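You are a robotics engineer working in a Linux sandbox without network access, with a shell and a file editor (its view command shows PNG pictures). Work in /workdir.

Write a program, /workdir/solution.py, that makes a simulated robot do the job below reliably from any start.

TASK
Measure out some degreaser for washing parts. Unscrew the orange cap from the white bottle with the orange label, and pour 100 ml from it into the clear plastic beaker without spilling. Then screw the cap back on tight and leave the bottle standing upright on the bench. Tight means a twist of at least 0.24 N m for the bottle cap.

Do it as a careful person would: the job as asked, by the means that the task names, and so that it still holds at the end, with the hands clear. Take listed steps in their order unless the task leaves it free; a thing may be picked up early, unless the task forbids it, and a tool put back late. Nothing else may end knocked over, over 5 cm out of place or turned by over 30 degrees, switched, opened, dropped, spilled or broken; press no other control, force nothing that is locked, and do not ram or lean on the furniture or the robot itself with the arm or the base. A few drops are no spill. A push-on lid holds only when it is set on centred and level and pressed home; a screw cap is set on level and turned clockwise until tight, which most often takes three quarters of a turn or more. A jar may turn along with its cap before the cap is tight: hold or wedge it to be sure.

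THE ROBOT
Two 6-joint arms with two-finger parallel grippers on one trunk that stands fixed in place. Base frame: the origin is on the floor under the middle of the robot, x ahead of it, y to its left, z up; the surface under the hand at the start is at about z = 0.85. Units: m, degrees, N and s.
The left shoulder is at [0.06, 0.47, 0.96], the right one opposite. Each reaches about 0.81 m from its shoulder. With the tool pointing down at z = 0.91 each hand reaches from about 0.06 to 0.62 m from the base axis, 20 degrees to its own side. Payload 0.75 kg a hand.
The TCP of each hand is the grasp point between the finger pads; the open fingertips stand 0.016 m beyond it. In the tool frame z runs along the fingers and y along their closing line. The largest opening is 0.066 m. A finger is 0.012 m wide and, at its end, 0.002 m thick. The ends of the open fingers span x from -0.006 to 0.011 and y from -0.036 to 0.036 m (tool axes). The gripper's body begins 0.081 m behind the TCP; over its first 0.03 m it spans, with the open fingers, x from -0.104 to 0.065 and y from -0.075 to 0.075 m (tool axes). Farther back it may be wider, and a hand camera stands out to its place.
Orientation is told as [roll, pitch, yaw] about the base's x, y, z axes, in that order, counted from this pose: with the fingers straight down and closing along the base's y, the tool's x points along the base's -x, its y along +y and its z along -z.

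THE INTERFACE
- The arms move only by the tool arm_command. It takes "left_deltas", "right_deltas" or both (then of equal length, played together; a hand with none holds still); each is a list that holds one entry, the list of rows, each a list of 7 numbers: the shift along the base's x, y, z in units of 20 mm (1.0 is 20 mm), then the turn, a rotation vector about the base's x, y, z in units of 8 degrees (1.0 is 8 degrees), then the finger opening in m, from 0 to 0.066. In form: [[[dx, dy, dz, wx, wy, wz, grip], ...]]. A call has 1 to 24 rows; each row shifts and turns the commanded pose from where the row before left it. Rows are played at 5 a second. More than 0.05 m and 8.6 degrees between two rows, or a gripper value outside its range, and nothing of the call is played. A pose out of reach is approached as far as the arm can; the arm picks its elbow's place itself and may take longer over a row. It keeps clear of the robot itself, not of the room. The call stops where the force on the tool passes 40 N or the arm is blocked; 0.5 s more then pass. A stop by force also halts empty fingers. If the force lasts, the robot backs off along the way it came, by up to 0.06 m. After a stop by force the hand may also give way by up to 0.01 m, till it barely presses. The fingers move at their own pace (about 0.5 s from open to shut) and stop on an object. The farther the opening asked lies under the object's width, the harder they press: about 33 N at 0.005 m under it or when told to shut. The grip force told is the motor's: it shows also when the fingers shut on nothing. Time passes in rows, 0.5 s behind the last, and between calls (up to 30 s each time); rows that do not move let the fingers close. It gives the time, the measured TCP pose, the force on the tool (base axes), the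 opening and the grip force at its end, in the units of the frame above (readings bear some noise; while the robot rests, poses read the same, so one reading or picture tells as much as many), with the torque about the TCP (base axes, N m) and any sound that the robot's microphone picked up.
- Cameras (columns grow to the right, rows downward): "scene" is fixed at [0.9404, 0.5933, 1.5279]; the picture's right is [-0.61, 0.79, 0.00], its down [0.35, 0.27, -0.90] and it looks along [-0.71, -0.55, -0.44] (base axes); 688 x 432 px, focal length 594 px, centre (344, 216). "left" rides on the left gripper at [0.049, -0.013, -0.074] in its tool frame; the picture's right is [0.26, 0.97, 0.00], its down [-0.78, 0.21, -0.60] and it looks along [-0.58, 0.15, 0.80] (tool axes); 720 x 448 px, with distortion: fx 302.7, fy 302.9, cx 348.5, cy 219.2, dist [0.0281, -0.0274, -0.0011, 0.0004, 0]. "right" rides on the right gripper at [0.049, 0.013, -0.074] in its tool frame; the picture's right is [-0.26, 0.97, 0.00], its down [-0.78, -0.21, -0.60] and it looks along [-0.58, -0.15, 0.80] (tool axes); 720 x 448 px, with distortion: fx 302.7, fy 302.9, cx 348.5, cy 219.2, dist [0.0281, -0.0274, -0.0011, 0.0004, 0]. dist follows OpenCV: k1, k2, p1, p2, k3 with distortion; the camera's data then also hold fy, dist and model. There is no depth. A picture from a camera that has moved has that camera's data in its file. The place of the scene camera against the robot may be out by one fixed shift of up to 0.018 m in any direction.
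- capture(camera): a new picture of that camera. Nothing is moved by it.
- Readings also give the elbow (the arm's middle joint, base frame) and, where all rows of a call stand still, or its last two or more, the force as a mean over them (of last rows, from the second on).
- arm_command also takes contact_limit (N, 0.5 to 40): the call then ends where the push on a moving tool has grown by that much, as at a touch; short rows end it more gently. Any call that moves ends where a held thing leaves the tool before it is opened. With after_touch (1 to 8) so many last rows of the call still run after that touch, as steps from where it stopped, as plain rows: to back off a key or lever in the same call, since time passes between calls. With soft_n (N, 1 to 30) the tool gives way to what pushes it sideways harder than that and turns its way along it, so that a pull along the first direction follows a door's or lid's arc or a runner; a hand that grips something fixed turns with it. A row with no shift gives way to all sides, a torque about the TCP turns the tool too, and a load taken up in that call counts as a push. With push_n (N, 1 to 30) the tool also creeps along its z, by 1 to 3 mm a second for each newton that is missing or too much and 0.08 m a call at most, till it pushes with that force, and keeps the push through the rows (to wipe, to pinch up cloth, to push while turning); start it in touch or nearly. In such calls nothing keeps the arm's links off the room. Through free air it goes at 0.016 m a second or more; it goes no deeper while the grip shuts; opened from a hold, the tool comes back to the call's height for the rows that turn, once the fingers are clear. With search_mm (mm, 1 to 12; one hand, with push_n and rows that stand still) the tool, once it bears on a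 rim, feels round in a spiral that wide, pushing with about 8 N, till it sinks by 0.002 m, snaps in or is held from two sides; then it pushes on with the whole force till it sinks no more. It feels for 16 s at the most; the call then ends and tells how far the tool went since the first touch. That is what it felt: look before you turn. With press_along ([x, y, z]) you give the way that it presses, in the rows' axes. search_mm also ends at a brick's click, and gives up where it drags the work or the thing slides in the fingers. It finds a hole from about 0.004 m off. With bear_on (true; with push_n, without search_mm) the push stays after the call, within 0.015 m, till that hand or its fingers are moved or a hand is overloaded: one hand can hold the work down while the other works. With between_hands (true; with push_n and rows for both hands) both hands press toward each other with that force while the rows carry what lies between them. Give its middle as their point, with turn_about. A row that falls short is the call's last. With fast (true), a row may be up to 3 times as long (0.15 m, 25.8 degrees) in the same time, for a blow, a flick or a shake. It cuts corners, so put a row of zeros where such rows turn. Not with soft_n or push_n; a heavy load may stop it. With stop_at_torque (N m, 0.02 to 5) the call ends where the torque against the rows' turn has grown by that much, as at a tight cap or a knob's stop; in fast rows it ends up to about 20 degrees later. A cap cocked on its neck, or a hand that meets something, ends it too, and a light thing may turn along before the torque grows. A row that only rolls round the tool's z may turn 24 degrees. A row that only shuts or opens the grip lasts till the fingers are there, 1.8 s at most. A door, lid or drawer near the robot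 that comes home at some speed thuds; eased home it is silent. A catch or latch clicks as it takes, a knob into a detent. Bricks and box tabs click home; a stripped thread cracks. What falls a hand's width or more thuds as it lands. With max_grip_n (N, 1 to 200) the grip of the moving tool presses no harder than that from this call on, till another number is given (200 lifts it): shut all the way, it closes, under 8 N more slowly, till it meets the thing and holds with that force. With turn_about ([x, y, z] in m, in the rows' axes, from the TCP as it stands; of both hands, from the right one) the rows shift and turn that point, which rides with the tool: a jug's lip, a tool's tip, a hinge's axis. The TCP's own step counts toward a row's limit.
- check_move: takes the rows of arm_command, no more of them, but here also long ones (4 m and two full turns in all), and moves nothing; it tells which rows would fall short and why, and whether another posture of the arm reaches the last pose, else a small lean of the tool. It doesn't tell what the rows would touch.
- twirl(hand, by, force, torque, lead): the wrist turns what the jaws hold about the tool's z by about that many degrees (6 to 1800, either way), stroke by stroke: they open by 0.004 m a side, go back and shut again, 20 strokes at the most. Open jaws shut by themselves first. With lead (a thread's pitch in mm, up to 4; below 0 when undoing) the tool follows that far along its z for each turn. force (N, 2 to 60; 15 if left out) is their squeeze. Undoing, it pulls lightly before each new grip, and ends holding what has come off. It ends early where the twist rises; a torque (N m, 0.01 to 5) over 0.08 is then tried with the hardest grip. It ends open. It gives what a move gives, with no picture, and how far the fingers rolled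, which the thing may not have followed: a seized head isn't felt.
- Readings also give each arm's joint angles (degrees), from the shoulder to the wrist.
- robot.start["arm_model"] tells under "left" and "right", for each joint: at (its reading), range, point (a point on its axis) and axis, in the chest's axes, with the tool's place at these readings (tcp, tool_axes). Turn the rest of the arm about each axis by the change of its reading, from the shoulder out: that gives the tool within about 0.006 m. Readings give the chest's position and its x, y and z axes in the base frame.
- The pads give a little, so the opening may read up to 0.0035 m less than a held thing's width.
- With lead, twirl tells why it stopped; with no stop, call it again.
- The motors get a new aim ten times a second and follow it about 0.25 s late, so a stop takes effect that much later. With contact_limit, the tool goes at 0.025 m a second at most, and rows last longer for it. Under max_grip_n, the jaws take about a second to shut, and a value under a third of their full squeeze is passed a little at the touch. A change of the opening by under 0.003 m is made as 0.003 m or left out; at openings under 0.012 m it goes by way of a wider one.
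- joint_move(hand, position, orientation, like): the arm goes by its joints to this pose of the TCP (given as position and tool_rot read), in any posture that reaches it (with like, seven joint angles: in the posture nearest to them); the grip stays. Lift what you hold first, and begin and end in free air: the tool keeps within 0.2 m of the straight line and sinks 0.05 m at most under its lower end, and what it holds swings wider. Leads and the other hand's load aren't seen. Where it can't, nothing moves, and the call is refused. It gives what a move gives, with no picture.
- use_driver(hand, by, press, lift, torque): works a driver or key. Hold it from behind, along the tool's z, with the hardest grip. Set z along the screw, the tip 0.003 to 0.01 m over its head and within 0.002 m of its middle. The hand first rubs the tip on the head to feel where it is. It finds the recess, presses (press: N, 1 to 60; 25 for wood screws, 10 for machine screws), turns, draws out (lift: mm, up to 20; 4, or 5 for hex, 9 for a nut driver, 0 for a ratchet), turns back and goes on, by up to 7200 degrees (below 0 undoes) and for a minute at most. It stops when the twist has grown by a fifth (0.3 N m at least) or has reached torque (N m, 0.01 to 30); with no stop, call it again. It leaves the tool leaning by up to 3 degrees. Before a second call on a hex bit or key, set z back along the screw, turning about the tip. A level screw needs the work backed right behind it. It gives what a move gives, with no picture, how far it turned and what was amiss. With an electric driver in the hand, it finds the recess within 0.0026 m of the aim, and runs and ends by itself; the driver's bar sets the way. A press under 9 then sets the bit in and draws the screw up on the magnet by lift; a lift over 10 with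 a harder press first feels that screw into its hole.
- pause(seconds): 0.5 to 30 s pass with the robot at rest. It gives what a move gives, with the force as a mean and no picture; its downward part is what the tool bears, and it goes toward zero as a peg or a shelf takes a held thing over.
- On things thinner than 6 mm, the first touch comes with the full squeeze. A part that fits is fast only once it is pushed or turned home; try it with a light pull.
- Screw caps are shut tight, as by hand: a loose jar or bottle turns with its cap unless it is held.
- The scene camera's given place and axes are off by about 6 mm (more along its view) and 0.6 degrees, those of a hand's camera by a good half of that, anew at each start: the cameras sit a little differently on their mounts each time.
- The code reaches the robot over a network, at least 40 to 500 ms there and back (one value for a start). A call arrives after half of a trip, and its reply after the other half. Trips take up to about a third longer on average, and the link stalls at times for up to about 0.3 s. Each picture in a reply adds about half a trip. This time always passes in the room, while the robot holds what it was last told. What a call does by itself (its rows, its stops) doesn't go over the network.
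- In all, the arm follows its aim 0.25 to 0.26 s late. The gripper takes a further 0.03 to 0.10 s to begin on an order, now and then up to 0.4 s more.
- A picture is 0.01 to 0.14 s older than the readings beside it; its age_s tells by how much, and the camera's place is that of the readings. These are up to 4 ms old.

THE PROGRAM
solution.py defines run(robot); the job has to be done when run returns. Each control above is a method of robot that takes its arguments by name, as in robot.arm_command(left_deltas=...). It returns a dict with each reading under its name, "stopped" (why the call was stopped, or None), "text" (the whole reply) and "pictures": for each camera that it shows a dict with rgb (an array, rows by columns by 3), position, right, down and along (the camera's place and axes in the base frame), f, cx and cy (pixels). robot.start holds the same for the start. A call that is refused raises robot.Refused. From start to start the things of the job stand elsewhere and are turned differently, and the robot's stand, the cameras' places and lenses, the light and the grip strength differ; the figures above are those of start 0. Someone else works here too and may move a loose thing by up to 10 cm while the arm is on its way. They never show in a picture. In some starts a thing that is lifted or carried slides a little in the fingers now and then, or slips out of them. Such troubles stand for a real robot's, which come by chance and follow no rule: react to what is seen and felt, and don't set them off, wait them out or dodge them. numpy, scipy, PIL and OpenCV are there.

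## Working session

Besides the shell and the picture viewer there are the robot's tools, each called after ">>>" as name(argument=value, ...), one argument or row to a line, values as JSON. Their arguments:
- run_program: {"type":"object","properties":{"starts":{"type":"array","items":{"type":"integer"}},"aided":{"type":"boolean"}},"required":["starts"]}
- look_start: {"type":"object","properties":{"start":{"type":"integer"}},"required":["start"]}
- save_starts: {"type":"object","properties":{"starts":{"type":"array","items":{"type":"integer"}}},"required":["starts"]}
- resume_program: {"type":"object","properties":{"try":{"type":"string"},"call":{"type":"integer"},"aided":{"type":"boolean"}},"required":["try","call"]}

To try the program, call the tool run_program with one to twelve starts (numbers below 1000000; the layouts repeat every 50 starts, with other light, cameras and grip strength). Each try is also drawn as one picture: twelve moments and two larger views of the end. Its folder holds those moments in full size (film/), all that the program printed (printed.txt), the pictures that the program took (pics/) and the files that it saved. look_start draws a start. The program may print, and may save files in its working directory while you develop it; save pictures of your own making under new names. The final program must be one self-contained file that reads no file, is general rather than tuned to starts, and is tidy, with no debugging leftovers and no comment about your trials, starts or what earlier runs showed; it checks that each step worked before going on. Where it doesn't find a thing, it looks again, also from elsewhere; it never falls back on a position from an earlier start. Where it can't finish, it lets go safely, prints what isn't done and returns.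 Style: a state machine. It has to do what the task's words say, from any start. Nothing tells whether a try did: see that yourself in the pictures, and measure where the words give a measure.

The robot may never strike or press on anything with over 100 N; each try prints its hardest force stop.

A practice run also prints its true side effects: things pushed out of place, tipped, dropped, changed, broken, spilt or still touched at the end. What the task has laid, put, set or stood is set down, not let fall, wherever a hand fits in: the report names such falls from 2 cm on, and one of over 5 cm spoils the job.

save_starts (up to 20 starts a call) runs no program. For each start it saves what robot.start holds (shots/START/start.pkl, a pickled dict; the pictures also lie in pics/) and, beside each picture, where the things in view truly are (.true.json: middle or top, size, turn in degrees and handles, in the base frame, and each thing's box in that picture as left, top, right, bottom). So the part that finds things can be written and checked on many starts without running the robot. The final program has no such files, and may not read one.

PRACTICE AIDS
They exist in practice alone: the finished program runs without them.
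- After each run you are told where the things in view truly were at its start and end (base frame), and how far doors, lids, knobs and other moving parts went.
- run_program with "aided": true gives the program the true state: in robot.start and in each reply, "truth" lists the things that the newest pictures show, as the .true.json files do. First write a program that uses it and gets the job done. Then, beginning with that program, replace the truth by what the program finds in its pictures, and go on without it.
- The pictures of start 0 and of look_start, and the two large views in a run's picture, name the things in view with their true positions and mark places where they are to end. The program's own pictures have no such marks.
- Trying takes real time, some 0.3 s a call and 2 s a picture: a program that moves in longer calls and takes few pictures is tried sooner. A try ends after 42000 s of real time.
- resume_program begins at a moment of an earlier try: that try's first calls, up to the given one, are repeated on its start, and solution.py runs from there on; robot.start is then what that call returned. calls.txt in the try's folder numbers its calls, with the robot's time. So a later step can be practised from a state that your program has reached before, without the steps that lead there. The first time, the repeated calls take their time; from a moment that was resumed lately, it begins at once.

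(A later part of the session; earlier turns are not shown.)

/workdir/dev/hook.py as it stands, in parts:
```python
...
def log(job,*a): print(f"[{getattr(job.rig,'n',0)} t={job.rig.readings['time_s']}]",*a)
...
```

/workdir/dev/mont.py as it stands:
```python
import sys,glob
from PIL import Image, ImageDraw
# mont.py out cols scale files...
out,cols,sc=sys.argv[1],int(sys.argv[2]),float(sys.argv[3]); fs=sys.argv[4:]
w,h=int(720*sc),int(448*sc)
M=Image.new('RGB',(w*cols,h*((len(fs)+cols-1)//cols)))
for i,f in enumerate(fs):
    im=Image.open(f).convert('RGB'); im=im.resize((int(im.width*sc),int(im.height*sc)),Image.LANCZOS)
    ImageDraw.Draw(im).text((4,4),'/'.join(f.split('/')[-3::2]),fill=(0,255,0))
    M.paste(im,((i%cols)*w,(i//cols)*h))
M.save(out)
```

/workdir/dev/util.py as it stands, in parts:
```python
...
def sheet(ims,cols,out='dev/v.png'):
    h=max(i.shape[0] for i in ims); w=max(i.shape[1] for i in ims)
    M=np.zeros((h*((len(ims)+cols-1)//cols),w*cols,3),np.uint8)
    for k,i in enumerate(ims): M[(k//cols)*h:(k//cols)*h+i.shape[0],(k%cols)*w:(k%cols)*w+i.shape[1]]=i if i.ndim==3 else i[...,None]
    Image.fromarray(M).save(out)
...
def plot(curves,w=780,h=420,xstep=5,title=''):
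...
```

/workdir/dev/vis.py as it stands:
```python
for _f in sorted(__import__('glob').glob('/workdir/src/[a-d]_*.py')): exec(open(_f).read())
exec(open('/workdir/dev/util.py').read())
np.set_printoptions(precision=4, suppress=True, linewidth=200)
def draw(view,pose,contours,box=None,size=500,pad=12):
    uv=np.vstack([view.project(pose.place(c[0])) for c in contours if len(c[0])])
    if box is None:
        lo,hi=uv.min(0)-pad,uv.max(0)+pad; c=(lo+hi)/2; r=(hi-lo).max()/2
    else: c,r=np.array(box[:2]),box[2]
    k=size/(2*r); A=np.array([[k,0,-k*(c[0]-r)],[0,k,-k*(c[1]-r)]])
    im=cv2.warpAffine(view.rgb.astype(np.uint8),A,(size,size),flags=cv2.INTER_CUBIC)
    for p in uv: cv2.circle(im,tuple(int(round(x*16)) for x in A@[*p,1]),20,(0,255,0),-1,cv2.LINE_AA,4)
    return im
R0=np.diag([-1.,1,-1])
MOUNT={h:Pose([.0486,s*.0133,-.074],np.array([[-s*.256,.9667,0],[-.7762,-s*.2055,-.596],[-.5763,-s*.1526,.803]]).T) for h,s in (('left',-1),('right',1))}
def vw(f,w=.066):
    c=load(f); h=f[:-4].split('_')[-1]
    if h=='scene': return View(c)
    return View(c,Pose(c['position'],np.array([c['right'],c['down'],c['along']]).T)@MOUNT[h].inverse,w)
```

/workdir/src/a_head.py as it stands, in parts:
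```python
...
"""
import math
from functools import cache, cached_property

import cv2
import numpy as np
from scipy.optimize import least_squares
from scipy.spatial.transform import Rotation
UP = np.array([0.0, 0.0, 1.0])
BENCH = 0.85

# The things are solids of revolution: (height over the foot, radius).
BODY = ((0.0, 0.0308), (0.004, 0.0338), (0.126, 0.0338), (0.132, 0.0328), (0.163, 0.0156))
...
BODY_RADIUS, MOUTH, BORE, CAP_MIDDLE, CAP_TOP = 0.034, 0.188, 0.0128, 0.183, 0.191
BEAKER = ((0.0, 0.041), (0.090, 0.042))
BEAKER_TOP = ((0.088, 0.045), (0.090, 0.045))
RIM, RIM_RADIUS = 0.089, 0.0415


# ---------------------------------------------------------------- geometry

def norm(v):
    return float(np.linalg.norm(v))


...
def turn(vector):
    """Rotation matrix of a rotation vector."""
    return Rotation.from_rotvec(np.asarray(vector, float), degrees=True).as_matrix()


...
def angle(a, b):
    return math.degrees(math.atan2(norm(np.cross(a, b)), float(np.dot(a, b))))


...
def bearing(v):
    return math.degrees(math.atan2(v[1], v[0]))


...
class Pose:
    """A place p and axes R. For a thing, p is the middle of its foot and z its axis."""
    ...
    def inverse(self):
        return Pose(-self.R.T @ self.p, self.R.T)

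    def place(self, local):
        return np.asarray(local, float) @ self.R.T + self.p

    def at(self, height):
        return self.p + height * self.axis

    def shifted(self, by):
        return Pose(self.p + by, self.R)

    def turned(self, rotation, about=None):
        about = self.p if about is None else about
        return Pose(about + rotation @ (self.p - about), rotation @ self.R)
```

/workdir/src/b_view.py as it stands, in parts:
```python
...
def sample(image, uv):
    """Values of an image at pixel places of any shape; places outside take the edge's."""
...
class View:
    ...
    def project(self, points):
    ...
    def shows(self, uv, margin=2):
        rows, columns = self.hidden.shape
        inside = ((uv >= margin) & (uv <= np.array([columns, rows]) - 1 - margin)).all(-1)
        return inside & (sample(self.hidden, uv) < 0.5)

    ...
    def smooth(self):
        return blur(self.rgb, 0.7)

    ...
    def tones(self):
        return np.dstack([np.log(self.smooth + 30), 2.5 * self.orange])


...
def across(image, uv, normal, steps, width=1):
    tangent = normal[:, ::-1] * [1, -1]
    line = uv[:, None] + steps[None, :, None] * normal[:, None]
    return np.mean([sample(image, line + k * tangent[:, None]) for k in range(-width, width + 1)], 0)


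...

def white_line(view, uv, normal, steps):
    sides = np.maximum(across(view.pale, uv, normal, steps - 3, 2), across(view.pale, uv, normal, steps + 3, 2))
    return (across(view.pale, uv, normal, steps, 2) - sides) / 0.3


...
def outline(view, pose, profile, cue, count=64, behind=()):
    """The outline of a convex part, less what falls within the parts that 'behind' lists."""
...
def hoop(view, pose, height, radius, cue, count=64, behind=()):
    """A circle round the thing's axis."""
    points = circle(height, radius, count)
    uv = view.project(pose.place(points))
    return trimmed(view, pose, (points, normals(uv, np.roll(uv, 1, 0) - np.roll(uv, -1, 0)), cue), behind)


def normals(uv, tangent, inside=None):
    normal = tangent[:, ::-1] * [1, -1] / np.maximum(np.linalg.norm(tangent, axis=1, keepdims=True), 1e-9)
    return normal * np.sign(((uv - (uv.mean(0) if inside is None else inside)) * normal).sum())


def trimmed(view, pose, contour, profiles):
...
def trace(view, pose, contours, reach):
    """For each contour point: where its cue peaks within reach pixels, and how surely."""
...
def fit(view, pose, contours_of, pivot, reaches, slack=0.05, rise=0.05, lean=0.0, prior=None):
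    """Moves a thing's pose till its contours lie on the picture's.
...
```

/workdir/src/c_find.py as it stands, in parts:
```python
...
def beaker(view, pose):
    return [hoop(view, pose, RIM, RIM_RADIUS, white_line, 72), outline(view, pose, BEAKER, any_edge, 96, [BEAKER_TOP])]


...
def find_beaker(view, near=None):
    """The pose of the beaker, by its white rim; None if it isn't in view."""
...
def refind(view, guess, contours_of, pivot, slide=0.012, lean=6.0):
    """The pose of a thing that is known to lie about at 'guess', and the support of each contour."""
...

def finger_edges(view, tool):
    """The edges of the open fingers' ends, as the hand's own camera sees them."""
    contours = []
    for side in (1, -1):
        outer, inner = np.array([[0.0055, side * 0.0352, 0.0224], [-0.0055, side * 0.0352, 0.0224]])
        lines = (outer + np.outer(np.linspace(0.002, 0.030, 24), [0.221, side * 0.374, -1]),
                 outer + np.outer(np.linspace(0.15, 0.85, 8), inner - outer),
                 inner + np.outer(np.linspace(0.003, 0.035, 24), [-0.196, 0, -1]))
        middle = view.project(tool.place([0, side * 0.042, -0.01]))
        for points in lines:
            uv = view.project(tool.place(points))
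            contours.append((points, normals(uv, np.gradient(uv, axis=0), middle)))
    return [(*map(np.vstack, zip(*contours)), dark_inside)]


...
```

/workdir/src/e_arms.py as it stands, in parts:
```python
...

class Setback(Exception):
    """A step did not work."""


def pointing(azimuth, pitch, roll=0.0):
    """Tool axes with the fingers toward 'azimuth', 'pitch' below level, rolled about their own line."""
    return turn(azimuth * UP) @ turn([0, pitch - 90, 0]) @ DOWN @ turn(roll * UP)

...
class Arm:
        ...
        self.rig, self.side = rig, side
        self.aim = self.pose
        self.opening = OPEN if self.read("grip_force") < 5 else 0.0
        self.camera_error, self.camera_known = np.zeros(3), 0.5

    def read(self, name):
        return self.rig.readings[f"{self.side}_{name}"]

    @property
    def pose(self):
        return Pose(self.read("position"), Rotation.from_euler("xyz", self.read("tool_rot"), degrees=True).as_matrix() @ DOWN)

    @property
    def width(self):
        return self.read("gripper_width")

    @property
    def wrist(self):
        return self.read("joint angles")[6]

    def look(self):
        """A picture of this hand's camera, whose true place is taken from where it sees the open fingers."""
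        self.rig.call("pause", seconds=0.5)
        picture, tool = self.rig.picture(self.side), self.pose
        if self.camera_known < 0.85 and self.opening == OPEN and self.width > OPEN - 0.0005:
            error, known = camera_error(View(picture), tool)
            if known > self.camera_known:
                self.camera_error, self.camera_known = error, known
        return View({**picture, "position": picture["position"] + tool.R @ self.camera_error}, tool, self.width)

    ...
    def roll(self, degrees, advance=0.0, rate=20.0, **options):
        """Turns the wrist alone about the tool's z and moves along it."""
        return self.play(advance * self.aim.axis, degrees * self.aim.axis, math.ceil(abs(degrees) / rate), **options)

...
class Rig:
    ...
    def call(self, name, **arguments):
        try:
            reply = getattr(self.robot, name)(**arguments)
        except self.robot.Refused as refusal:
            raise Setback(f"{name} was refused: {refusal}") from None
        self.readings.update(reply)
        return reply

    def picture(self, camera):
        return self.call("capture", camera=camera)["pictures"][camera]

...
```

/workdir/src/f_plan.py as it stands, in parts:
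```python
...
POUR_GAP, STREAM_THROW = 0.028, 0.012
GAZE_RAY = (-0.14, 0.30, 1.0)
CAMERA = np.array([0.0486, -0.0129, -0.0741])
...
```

View /workdir/dev/v.png

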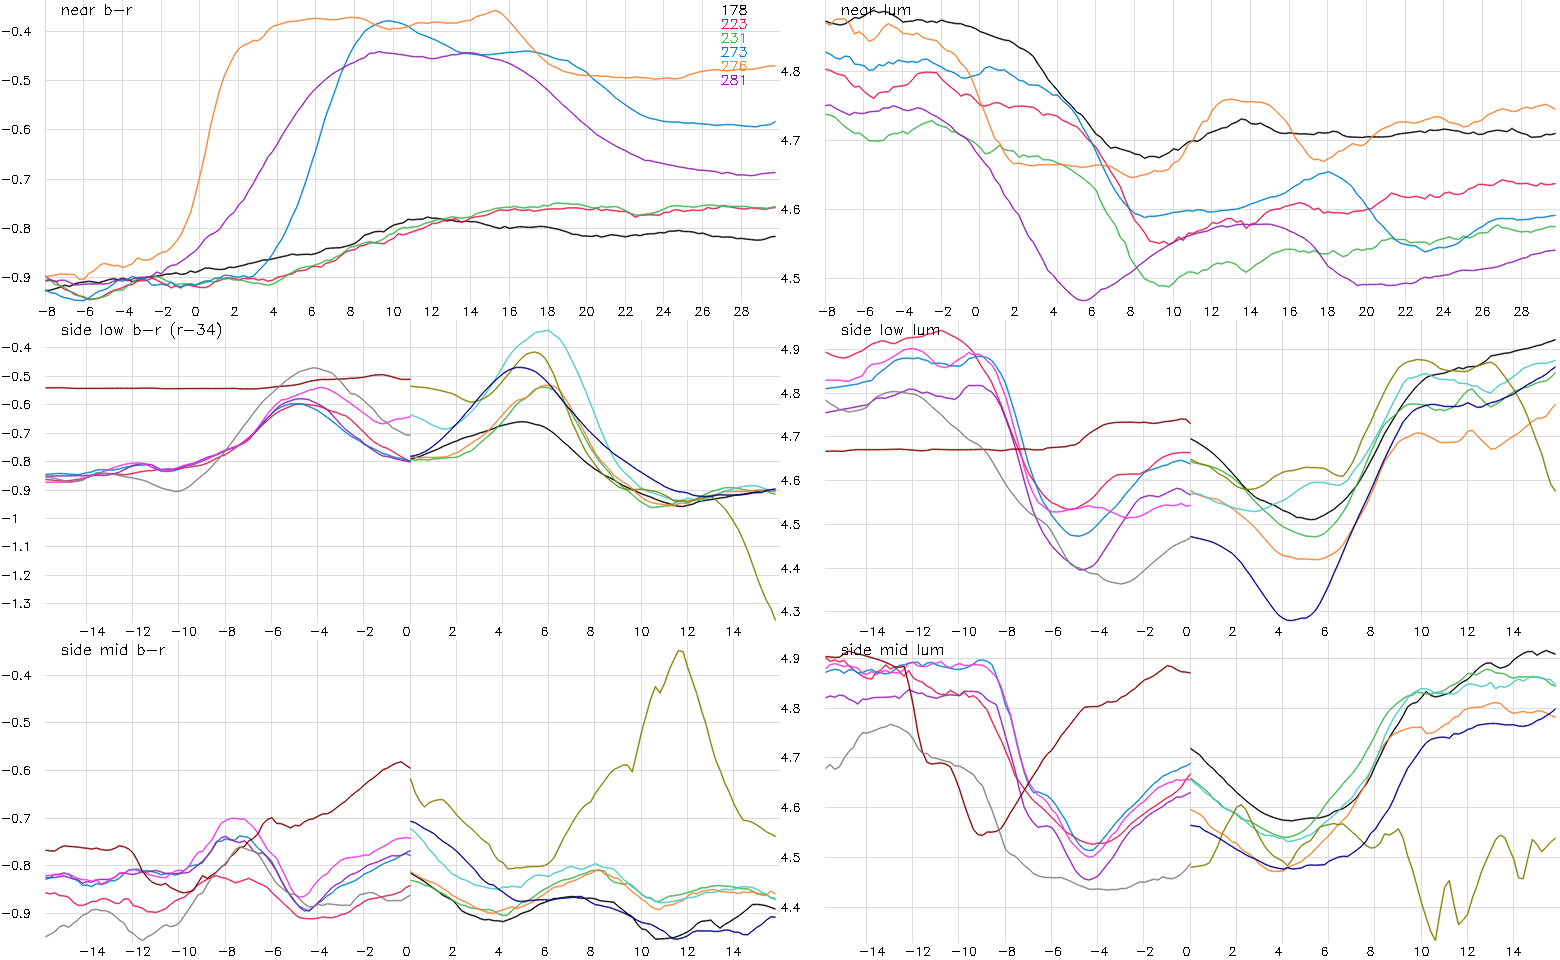

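```bash
cd /workdir; cat > dev/calk.py <<'E'
exec(open('dev/vis.py').read())
def dim_inside(view,uv,normal,steps):
    im=np.log(view.smooth[...,0]+15)
    return (across(im,uv,normal,steps+1.2,4)-across(im,uv,normal,steps-1.2,4))/.15
def model(v,b,x):
    R,H,r0,r1=x
    e=b.inverse.place(v.eye); a0=np.radians(bearing(e)); cs=[hoop(v,b,H,R,white_line,72)]
    a=a0+np.radians(np.arange(-64,65,4.)); P=np.c_[r0*np.cos(a),r0*np.sin(a),0*a]; uv=v.project(b.place(P))
    cs.append(trimmed(v,b,(P,normals(uv,np.gradient(uv,axis=0),v.project(b.at(.02))),dim_inside),[]))
    for s in (1,-1):
        h=np.arange(.008,.075,.003); r=r0+(r1-r0)*h/.09; a=a0+s*np.arccos(r/norm(e[:2])); P=np.c_[r*np.cos(a),r*np.sin(a),h]; uv=v.project(b.place(P))
        cs.append(trimmed(v,b,(P,normals(uv,np.gradient(uv,axis=0),v.project(b.at(.04))),dim_inside),[]))
    return cs
V=[]
for f in ['031_start0/pics/178','031_start0/pics/223','031_start0/pics/231','032_start0/pics/273','032_start0/pics/276','032_start0/pics/281']:
    v=vw(f'runs/{f}_left.png',.032); b=find_beaker(v,np.array([.51,-.17,.85])); V.append((f,v,b))
for s in (0,1,2,4,7,8,10,14,19,25,29):
    v=vw(f'shots/{s}/pics/000_scene.png'); V.append((s,v,find_beaker(v)))
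for f,v,b in V:
    x=np.array([.042,.087,.0415,.0425])
    b=fit(v,b,lambda p:model(v,p,x)[:1],RIM,(3,2,2),.05,.05,20)
    b0=b
    for reach in (8,5,3,2,2):
        T=[trace(v,b,[c],reach if k else 2) for k,c in enumerate(model(v,b,x))]
        def mv(y): return b.turned(turn(b.R@[y[3],y[4],0]),b.at(.089)).shifted(y[:3]/1000),x+np.r_[0,y[5:]]/1000
        def res(y):
            p,z=mv(y); out=[]
            for k,(P,n,t,_,w) in enumerate(T):
                P=P.copy(); r=np.hypot(P[:,0],P[:,1])
                if k==0: P[:,2]=z[1]
                else: P[:,:2]*=((z[2]+(z[3]-z[2])*P[:,2]/.09)/r)[:,None]
                m=((v.project(p.place(P))-t)*n).sum(1); out.append(w*np.sign(m)*np.sqrt(np.log1p((m/.5)**2)))
            return np.concatenate(out+[y*.01])
        s=least_squares(res,np.zeros(8)); b,x=mv(s.x)
    print(f,np.round(x*1000,1),'d',round(norm(v.eye-b.at(.045)),3),'el',round(90-angle(v.eye-b.p,b.axis),1),'axis',b.axis,'p',b.p,[round(float(np.mean(abs(t[3])<.8)),2) for t in T])
E
python dev/calk.py
```

```text
031_start0/pics/178 [42.  86.1 42.6 43.2] d 0.358 el 42.7 axis [ 0.0003 -0.0556  0.9985] p [ 0.5106 -0.1745  0.8371] [1.0, 0.73, 1.0, 1.0]
031_start0/pics/223 [42.  84.5 43.1 43.5] d 0.271 el 34.1 axis [-0.0111 -0.0593  0.9982] p [ 0.5175 -0.1782  0.8417] [1.0, 0.7, 0.83, 1.0]
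031_start0/pics/231 [42.  84.4 43.  43.4] d 0.27 el 34.0 axis [-0.0124 -0.0602  0.9981] p [ 0.5174 -0.1781  0.8421] [1.0, 0.67, 0.78, 1.0]
032_start0/pics/273 [42.  84.6 43.  43.4] d 0.269 el 33.6 axis [-0.0108 -0.06    0.9981] p [ 0.5172 -0.1779  0.8417] [1.0, 0.97, 0.78, 1.0]
032_start0/pics/276 [42.  85.2 42.7 40.7] d 0.208 el 27.2 axis [-0.025  -0.0603  0.9979] p [ 0.5254 -0.1777  0.8484] [0.88, 0.85, 0.39, 0.92]
032_start0/pics/281 [42.  86.5 42.  43.9] d 0.327 el 47.6 axis [-0.0005 -0.0483  0.9988] p [ 0.5069 -0.1751  0.838 ] [1.0, 1.0, 1.0, 1.0]
0 [42.  86.1 42.7 42.7] d 1.071 el 36.4 axis [-0.0035 -0.0063  1.    ] p [ 0.5223 -0.1784  0.8703] [1.0, 0.82, 1.0, 1.0]
1 [42.  87.1 42.5 44.5] d 0.911 el 50.8 axis [-0.0082  0.0109  0.9999] p [ 0.417  -0.1138  0.851 ] [1.0, 1.0, 1.0, 0.96]
2 [42.  87.9 41.6 44.3] d 0.789 el 53.6 axis [-0.0035 -0.0009  1.    ] p [ 0.4717 -0.0691  0.8649] [1.0, 1.0, 0.96, 1.0]
4 [42.  88.  42.3 44.3] d 0.861 el 49.1 axis [ 0.0113 -0.0004  0.9999] p [ 0.3075 -0.1312  0.8564] [1.0, 1.0, 1.0, 1.0]
7 [42.  86.9 42.1 44.4] d 0.716 el 54.6 axis [-0.0077  0.0077  0.9999] p [ 0.5444 -0.0583  0.8666] [1.0, 1.0, 0.96, 1.0]
8 [42.  87.6 42.1 44.7] d 1.009 el 49.4 axis [-0.0024  0.0029  1.    ] p [ 0.3974 -0.2303  0.8584] [1.0, 1.0, 1.0, 1.0]
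10 [42.  86.9 42.4 42.9] d 0.88 el 40.5 axis [ 0.0036 -0.0128  0.9999] p [ 0.4849 -0.195   0.8587] [1.0, 0.91, 1.0, 1.0]
14 [42.  88.1 41.8 44.2] d 0.755 el 48.7 axis [0.0009 0.0051 1.    ] p [ 0.5151 -0.1487  0.8675] [1.0, 1.0, 1.0, 1.0]
19 [42.  86.2 43.1 43.6] d 1.076 el 40.4 axis [-0.0082 -0.0032  1.    ] p [ 0.3547 -0.1712  0.8526] [1.0, 0.79, 0.91, 0.96]
25 [42.  87.8 41.5 45.7] d 0.78 el 66.3 axis [-0.0112  0.0078  0.9999] p [ 0.4619 -0.163   0.8646] [0.97, 1.0, 1.0, 1.0]
29 [42.  87.  42.9 43.4] d 0.906 el 41.6 axis [0.0106 0.0046 0.9999] p [ 0.4324 -0.0245  0.861 ] [1.0, 0.94, 1.0, 1.0]
```

```bash
cd /workdir; python - <<'E'
import re
p='src/a_head.py'; s=open(p).read()
s=s.replace('''BEAKER = ((0.0, 0.041), (0.090, 0.042))
BEAKER_TOP = ((0.088, 0.045), (0.090, 0.045))
RIM, RIM_RADIUS = 0.089, 0.0415
''','''BEAKER = ((0.004, 0.043), (0.090, 0.0435))
BEAKER_TOP = ((0.082, 0.046), (0.090, 0.046))
RIM, RIM_RADIUS = 0.089, 0.042
''')
open(p,'w').write(s)
p='src/b_view.py'; s=open(p).read()
s=s.replace('''def white_line(''','''def dim_inside(view, uv, normal, steps):
    red = view.tones[..., 0].copy()
    return (across(red, uv, normal, steps + 1.2, 4) - across(red, uv, normal, steps - 1.2, 4)) / 0.13


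def white_line(''')
open(p,'w').write(s)
p='src/c_find.py'; s=open(p).read()
s=s.replace("outline(view, pose, BEAKER, any_edge, 96, [BEAKER_TOP])","outline(view, pose, BEAKER, dim_inside, 128, [BEAKER_TOP])")
open(p,'w').write(s)
E
cat > dev/t.py <<'E'
exec(open('dev/vis.py').read())
import time
hs=np.arange(-.004,.04,.00025)
def wall(v,b,mid,r=.040,span=45):
    a=np.radians(bearing(b.inverse.place(v.eye))+mid+np.arange(-span,span+1,1.))
    P=np.stack(np.broadcast_arrays(r*np.cos(a)[None],r*np.sin(a)[None],hs[:,None]),-1)
    return np.log(sample(v.smooth,v.project(b.place(P)))+15)
C=[[] for _ in range(4)]
for f in [f'031_start0/pics/{n}' for n in (223,236,240,245,249,253,258,264)]+['032_start0/pics/273','032_start0/pics/276','032_start0/pics/281']:
    v=vw(f'runs/{f}_left.png',.032); t=time.time()
    b=find_beaker(v,np.array([.51,-.17,.85])); t1=time.time(); b,s=refind(v,b,beaker,RIM,.006,6); t2=time.time(); b2=fit(v,b,lambda p:beaker(v,p),RIM,(3,2),.01,.01,3); print(f,b.p,b.axis,b2.p-b.p,np.round(s,2),np.round([t1-t,t2-t1,time.time()-t2],2))
    d=wall(v,b,0); C[0].append((hs*1000,np.median(d[...,2]-d[...,0],1),f[-3:])); C[2].append((hs*1000,np.median(d.mean(2),1)))
    d=wall(v,b,180); C[1].append((hs*1000,np.median(d[...,2]-d[...,0],1),f[-3:])); C[3].append((hs*1000,np.median(d.mean(2),1)))
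sheet([plot(c,h=440,xstep=2,title=t) for c,t in zip(C,('near b-r','far b-r','near lum','far lum'))],2)
E
python dev/t.py
```

```text
031_start0/pics/223 [ 0.5177 -0.1782  0.8371] [-0.0116 -0.0587  0.9982] [ 0. -0. -0.] [1.   0.92] [0.29 0.12 0.02]
031_start0/pics/236 [ 0.5177 -0.1783  0.8373] [-0.0128 -0.0593  0.9982] [ 0. -0. -0.] [1.  0.9] [0.27 0.11 0.02]
031_start0/pics/240 [ 0.5175 -0.1783  0.8371] [-0.0126 -0.0589  0.9982] [-0.  0.  0.] [1.  0.9] [0.27 0.11 0.02]
031_start0/pics/245 [ 0.5169 -0.1776  0.8373] [-0.0113 -0.0607  0.9981] [-0. -0.  0.] [1.   0.94] [0.26 0.1  0.02]
031_start0/pics/249 [ 0.5172 -0.178   0.8373] [-0.0118 -0.0595  0.9982] [-0.  0.  0.] [1.   0.96] [0.27 0.1  0.02]
031_start0/pics/253 [ 0.5171 -0.1781  0.8374] [-0.0118 -0.0599  0.9981] [ 0. -0. -0.] [1.   0.96] [0.29 0.1  0.02]
031_start0/pics/258 [ 0.5171 -0.178   0.8373] [-0.0113 -0.0602  0.9981] [ 0. -0. -0.] [1.   0.95] [0.27 0.09 0.01]
031_start0/pics/264 [ 0.5174 -0.1781  0.8372] [-0.0107 -0.0602  0.9981] [ 0. -0. -0.] [1.   0.96] [0.26 0.11 0.02]
032_start0/pics/273 [ 0.5177 -0.1781  0.8371] [-0.012  -0.059   0.9982] [ 0. -0. -0.] [1.   0.97] [0.25 0.09 0.01]
032_start0/pics/276 [ 0.5259 -0.1771  0.8446] [-0.0266 -0.0618  0.9977] [-0.  0.  0.] [0.85 0.81] [0.24 0.08 0.01]
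032_start0/pics/281 [ 0.507  -0.1755  0.8351] [ 0.0004 -0.0459  0.9989] [0. 0. 0.] [1. 1.] [0.28 0.11 0.02]
```

View /workdir/dev/v.png

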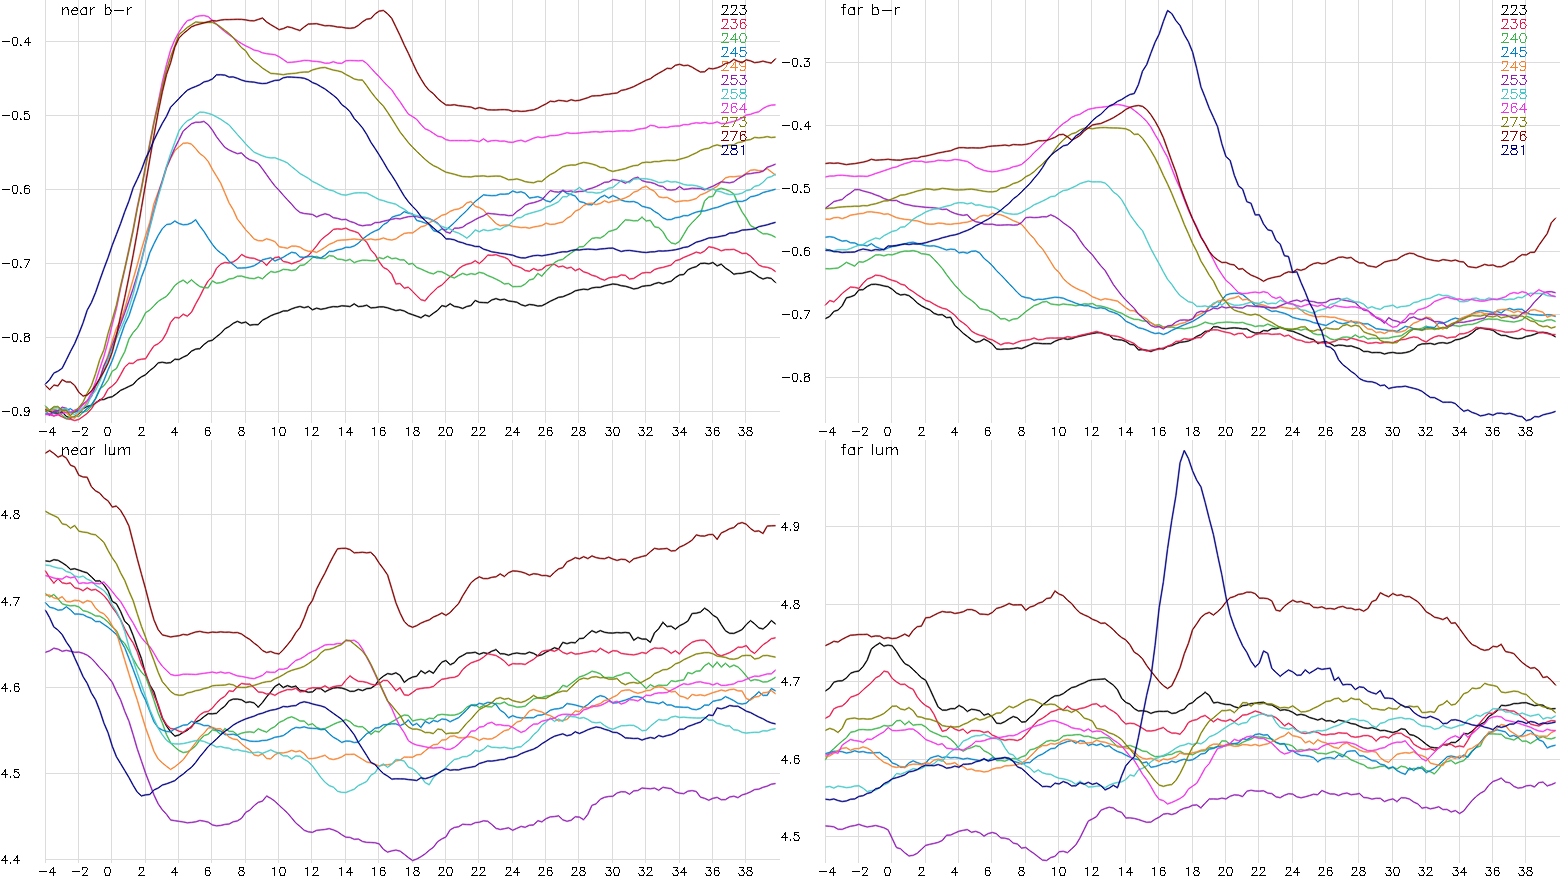

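```bash
cd /workdir
ls runs/018_start0/pics | grep left.png | tail -7; grep -E "lift|turned|take_cap" runs/018_start0/printed.txt | cut -c1-200; python dev/mont.py dev/v.png 3 0.72 $(ls runs/018_start0/pics/*left.png | tail -6); cat dev/e4.py; cut -c1-220 runs/024_start0/printed.txt | head -40
```

```text
105_left.png
111_left.png
115_left.png
121_left.png
127_left.png
132_left.png
138_left.png
[89 t=113.7] take_cap left p=[0.3853 0.1966 1.044 ] aim-p=[ 0. -1.  4.] w=0.0317 q=[39.7, 15.6, 0.0, 72.4, 0.7, 95.7, -165.4] gf=33.2 tle=[0.383, 0.191, 0.944]/0/53 cap=[0.383, 0.191, 1.034]/0/53 ker=
[92 t=120.2] turned left p=[0.3856 0.196  1.0468] aim-p=[ 0. -1.  4.] w=0.0317 q=[39.6, 15.6, 0.0, 71.8, 1.0, 96.1, 164.5] tle=[0.383, 0.191, 0.944]/0/53 cap=[0.383, 0.19, 1.037]/2/24 ker=[0.512, -0.1
== 92 t=120.2 turned
[98 t=126.5] lift 0.012 left p=[0.3861 0.1955 1.0592] aim-p=[ 0. -1.  5.] w=0.0317 q=[39.6, 15.9, 0.0, 69.1, 1.0, 98.5, 164.6] tle=[0.383, 0.191, 0.944]/0/53 cap=[0.384, 0.19, 1.049]/2/24 ker=[0.512, 
== 98 t=126.5 lift0.012
[103 t=131.5] lift 0.025 left p=[0.3856 0.1957 1.0716] aim-p=[ 0. -0.  5.] w=0.0317 q=[39.6, 16.1, 0.0, 66.3, 1.0, 101.0, 164.6] tle=[0.383, 0.191, 0.944]/0/53 cap=[0.384, 0.19, 1.062]/2/24 ker=[0.512
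== 103 t=131.5 lift0.025
[108 t=136.8] lift 0.04 left p=[0.3855 0.1961 1.0877] aim-p=[ 0. -1.  4.] w=0.0317 q=[39.6, 16.6, 0.0, 62.5, 1.0, 104.3, 164.6] tle=[0.383, 0.191, 0.944]/0/53 cap=[0.384, 0.19, 1.078]/2/24 ker=[0.512,
== 108 t=136.8 lift0.04
[113 t=141.9] lift 0.055 left p=[0.3853 0.1963 1.1018] aim-p=[ 1. -1.  4.] w=0.0317 q=[39.6, 17.6, 0.0, 58.3, 1.0, 107.9, 165.0] tle=[0.383, 0.191, 0.944]/0/53 cap=[0.383, 0.19, 1.092]/2/24 ker=[0.512
== 113 t=141.9 lift0.055
[118 t=147.7] lift 0.08 left p=[0.3866 0.1954 1.1275] aim-p=[-0. -0.  4.] w=0.0317 q=[39.6, 20.1, 0.0, 49.3, 1.1, 114.4, 165.0] tle=[0.383, 0.191, 0.944]/0/53 cap=[0.384, 0.189, 1.117]/2/24 ker=[0.512
== 118 t=147.7 lift0.08
PARK = Pose([0.30, 0.45, 1.17], pointing(0, 80, -90))
def run(robot):
    j=job_for(robot); L,R=j.left,j.right
    L.swing_to(PARK)
    rad=heading(bearing(R.pose.p-SHOULDER['right'])); tan=np.cross(UP,rad)
    def show(tag):
        print(tag,f'r={norm((R.pose.p-SHOULDER["right"])[:2]):.3f} z={R.pose.p[2]:.3f} gap={1000*(R.aim.p-R.pose.p)[2]:.0f}',torques(R))
    R.nudge(.04*UP); show('up')
    for k in range(3):
        R.nudge(-.015*rad,pace=.005); show('in'); 
        for m in range(3):
            if (R.aim.p-R.pose.p)[2]>.068: break
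            R.nudge(.012*UP,pace=.006); show(' up')
        if R.pose.p[2]>.985: break
        R.nudge(-.02*UP)
[105 t=133.3] cap [-0.5268  0.2606  2.4618] [ 0.0085 -0.0031 -1.    ] mouth in cap [  0.3509   0.779  160.3638] [-0.0216 -0.0062  0.9997] [0.81 1.   0.79 0.  ] tle=[0.383, 0.191, 0.944]/0/53 cap=[0.384, 0.19, 1.062]/2/24
(0, 0, 0) 0 at [-0.4 -0.2  7.3] 8.8 tle=[0.383, 0.191, 0.944]/0/53 cap=[0.384, 0.19, 1.043]/1/24 ker=[0.
(0.0015, 0, 0) 2 at [0.9 0.1 0.4] 12.4 9.5 2.7 tle=[0.384, 0.191, 0.944]/0/53 cap=[0.384, 0.19, 1.037]/0/24 ker=[0.
(0, 0.002, 0) 1 at [0.2 2.3 3.1] 6.8 tle=[0.383, 0.191, 0.944]/0/53 cap=[0.384, 0.191, 1.04]/3/24 ker=[0.
(-0.002, 0, 0) 1 at [-1.9 -0.1  9.6] 8.3 tle=[0.382, 0.191, 0.944]/0/53 cap=[0.382, 0.191, 1.042]/2/24 ker=[0
(0, -0.002, 0) 1 at [-0.2 -1.5 -1.1] 11.7 5.2 tle=[0.383, 0.191, 0.944]/0/53 cap=[0.384, 0.19, 1.039]/0/24 ker=[0.
(0.002, 0.002, 0) 2 at [ 1.9  2.3 -6.3] 10.1 4.8 tle=[0.382, 0.191, 0.944]/0/53 cap=[0.392, 0.187, 1.046]/1/25 ker=[0
(-0.002, 0.002, 0) 1 at [-2.3  1.8  9.2] 16.2 15.3 14.7 tle=[0.383, 0.19, 0.944]/0/53 cap=[0.377, 0.196, 1.048]/7/25 ker=[0.
```

View /workdir/dev/v.png

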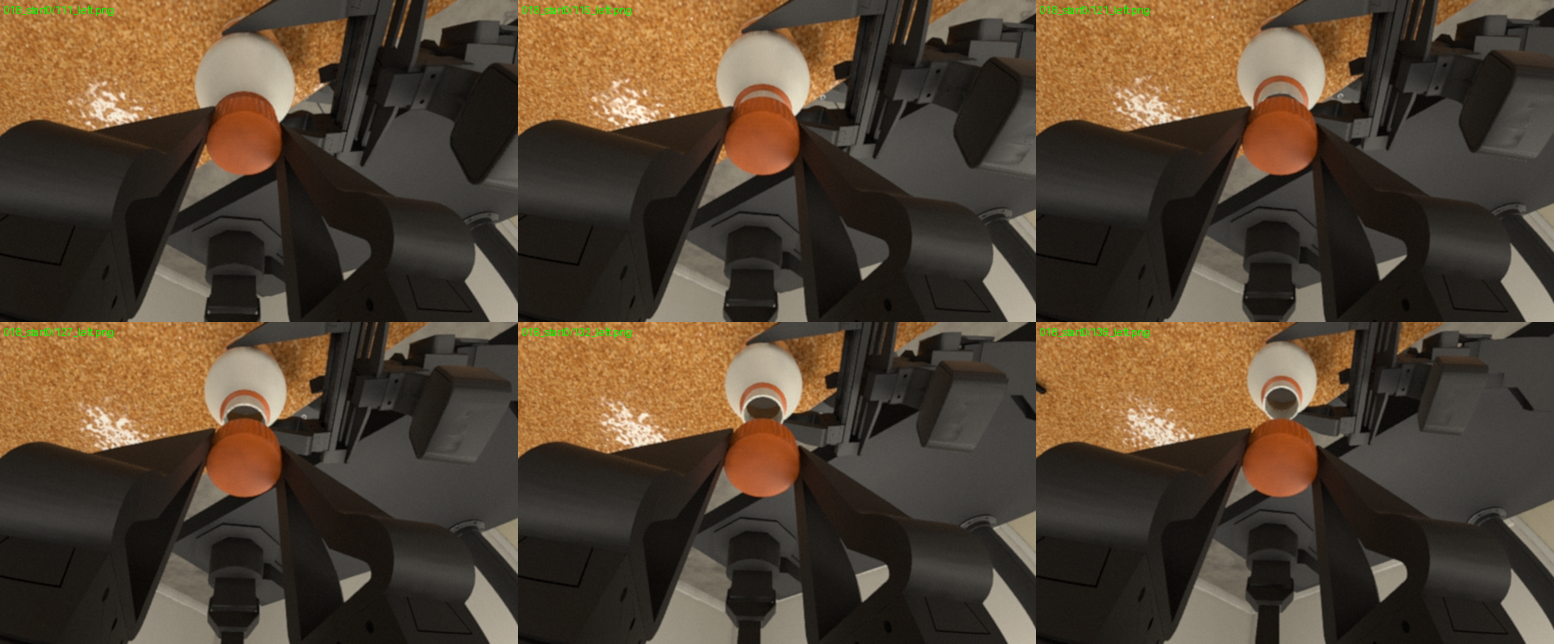

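```bash
cd /workdir; cat > src/d_level.py <<'E'


# ---------------------------------------------------------------- reading the level

LEVELS = np.arange(-0.004, 0.042, 0.00025)
POOL_RADIUS, POOL_FLOOR, ML_PER_METRE = 0.040, 0.001, 5100.0


def wall_tint(view, pose):
    """How blue the picture is along the beaker's far wall, a row for each of LEVELS; nan where it is hidden."""
    around = np.radians(bearing(pose.inverse.place(view.eye)) + np.arange(130, 231))
    points = np.stack(np.broadcast_arrays(POOL_RADIUS * np.cos(around), POOL_RADIUS * np.sin(around), LEVELS[:, None]), -1)
    uv = view.project(pose.place(points))
    colours = np.log(sample(view.smooth, uv) + 15)
    return np.where(view.shows(uv), colours[..., 2] - colours[..., 0], np.nan)


def volume_of(tint):
    """The liquid is bluer than the bench behind it: its level lies where the tint falls. A film reads as nothing."""
    tint = tint[:, np.isfinite(tint).all(0)]
    if tint.shape[1] < 30:
        raise Setback("the level is not in view")
    fall = -gaussian_filter1d(np.median(tint, 1), 4, order=1, mode="nearest") * (LEVELS > POOL_FLOOR + 0.003)
    if fall.max() < 0.003:
        return 0.0
    weight = np.maximum(fall - 0.6 * fall.max(), 0) * (abs(LEVELS - LEVELS[fall.argmax()]) < 0.003)
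    return float(np.average(LEVELS, weights=weight) - POOL_FLOOR) * ML_PER_METRE
E
python - <<'E'
p='src/a_head.py'; s=open(p).read()
s=s.replace("from scipy.optimize","from scipy.ndimage import gaussian_filter1d\nfrom scipy.optimize")
s=s.replace("import math\n","import math\nfrom collections import Counter\n")
s=s.replace("BENCH = 0.85\n","BENCH = 0.85\nDOSE = 100.0\n")
s=s.replace('''

# ---------------------------------------------------------------- geometry''','''

class Setback(Exception):
    """A step did not work."""


# ---------------------------------------------------------------- geometry''')
open(p,'w').write(s)
p='src/e_arms.py'; s=open(p).read()
s=s.replace('''class Setback(Exception):
    """A step did not work."""


''','')
s=s.replace('''    def look(self):
        """A picture of this hand's camera, whose true place is taken from where it sees the open fingers."""
        self.rig.call("pause", seconds=0.5)
''','''    @property
    def twist(self):
        """The torque against a clockwise roll."""
        return -float(np.dot(self.read("ft_torque"), self.pose.axis))

    def holds(self, widths):
        return self.opening == 0 and widths[0] < self.width < widths[1]

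    def look(self, settle=0.5):
        """A picture of this hand's camera, whose true place is taken from where it sees the open fingers."""
        if settle:
            self.rig.call("pause", seconds=settle)
''')
s=s.replace('''    def picture(self, camera):''','''    @property
    def time(self):
        return self.readings["time_s"]

    def picture(self, camera):''')
open(p,'w').write(s)
p='src/c_find.py'; s=open(p).read()
s=s.replace('''def finger_edges(''','''def track_beaker(view, guess):
    """The beaker, looked for first where it is thought to be and then round about."""
    for search in (lambda: guess, lambda: find_beaker(view, guess.p), lambda: find_beaker(view)):
        start = search()
        if start:
            pose, (rim, wall) = refind(view, start, beaker, RIM, 0.008)
            if rim > 0.6 and wall > 0.4:
                return pose
    return None


def finger_edges(''')
open(p,'w').write(s)
p='src/f_plan.py'; s=open(p).read()
s=s.replace("GAZE_RAY = (-0.14, 0.30, 1.0)","GAZE_RAY = (-0.18, 0.32, 1.0)")
open(p,'w').write(s)
E
cat > dev/t.py <<'E'
exec(open('dev/vis.py').read())
dry=None
for f in [f'031_start0/pics/{n}' for n in (192,223,227,231,236,240,245,249,253,258,264)]+['032_start0/pics/273','032_start0/pics/276']:
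    v=vw(f'runs/{f}_left.png',.032)
    b=track_beaker(v,Pose([.51,-.17,.85])); t=wall_tint(v,b)
    if dry is None: dry=t
    g=lambda t:(-gaussian_filter1d(np.nanmedian(t,1),4,order=1,mode='nearest')* (LEVELS > POOL_FLOOR + 0.003)).max()
    print(f,round(volume_of(t-dry),1),round(volume_of(t),1),round(g(t-dry),4),round(g(t),4))
E
python dev/t.py
```

```text
031_start0/pics/192 0.0 17.5 -0.0 0.005
031_start0/pics/223 0.0 18.8 0.0006 0.0044
031_start0/pics/227 0.0 18.4 0.0008 0.0048
031_start0/pics/231 0.0 17.2 0.0007 0.0049
031_start0/pics/236 0.0 18.4 0.0009 0.0048
031_start0/pics/240 0.0 18.0 0.002 0.0065
031_start0/pics/245 32.1 28.3 0.0056 0.0056
031_start0/pics/249 42.0 42.4 0.0095 0.0079
031_start0/pics/253 57.3 60.5 0.0067 0.0084
031_start0/pics/258 75.5 72.5 0.0109 0.0113
031_start0/pics/264 86.4 84.6 0.0169 0.0145
032_start0/pics/273 83.9 84.0 0.0163 0.0146
032_start0/pics/276 83.3 82.9 0.0174 0.0159
```

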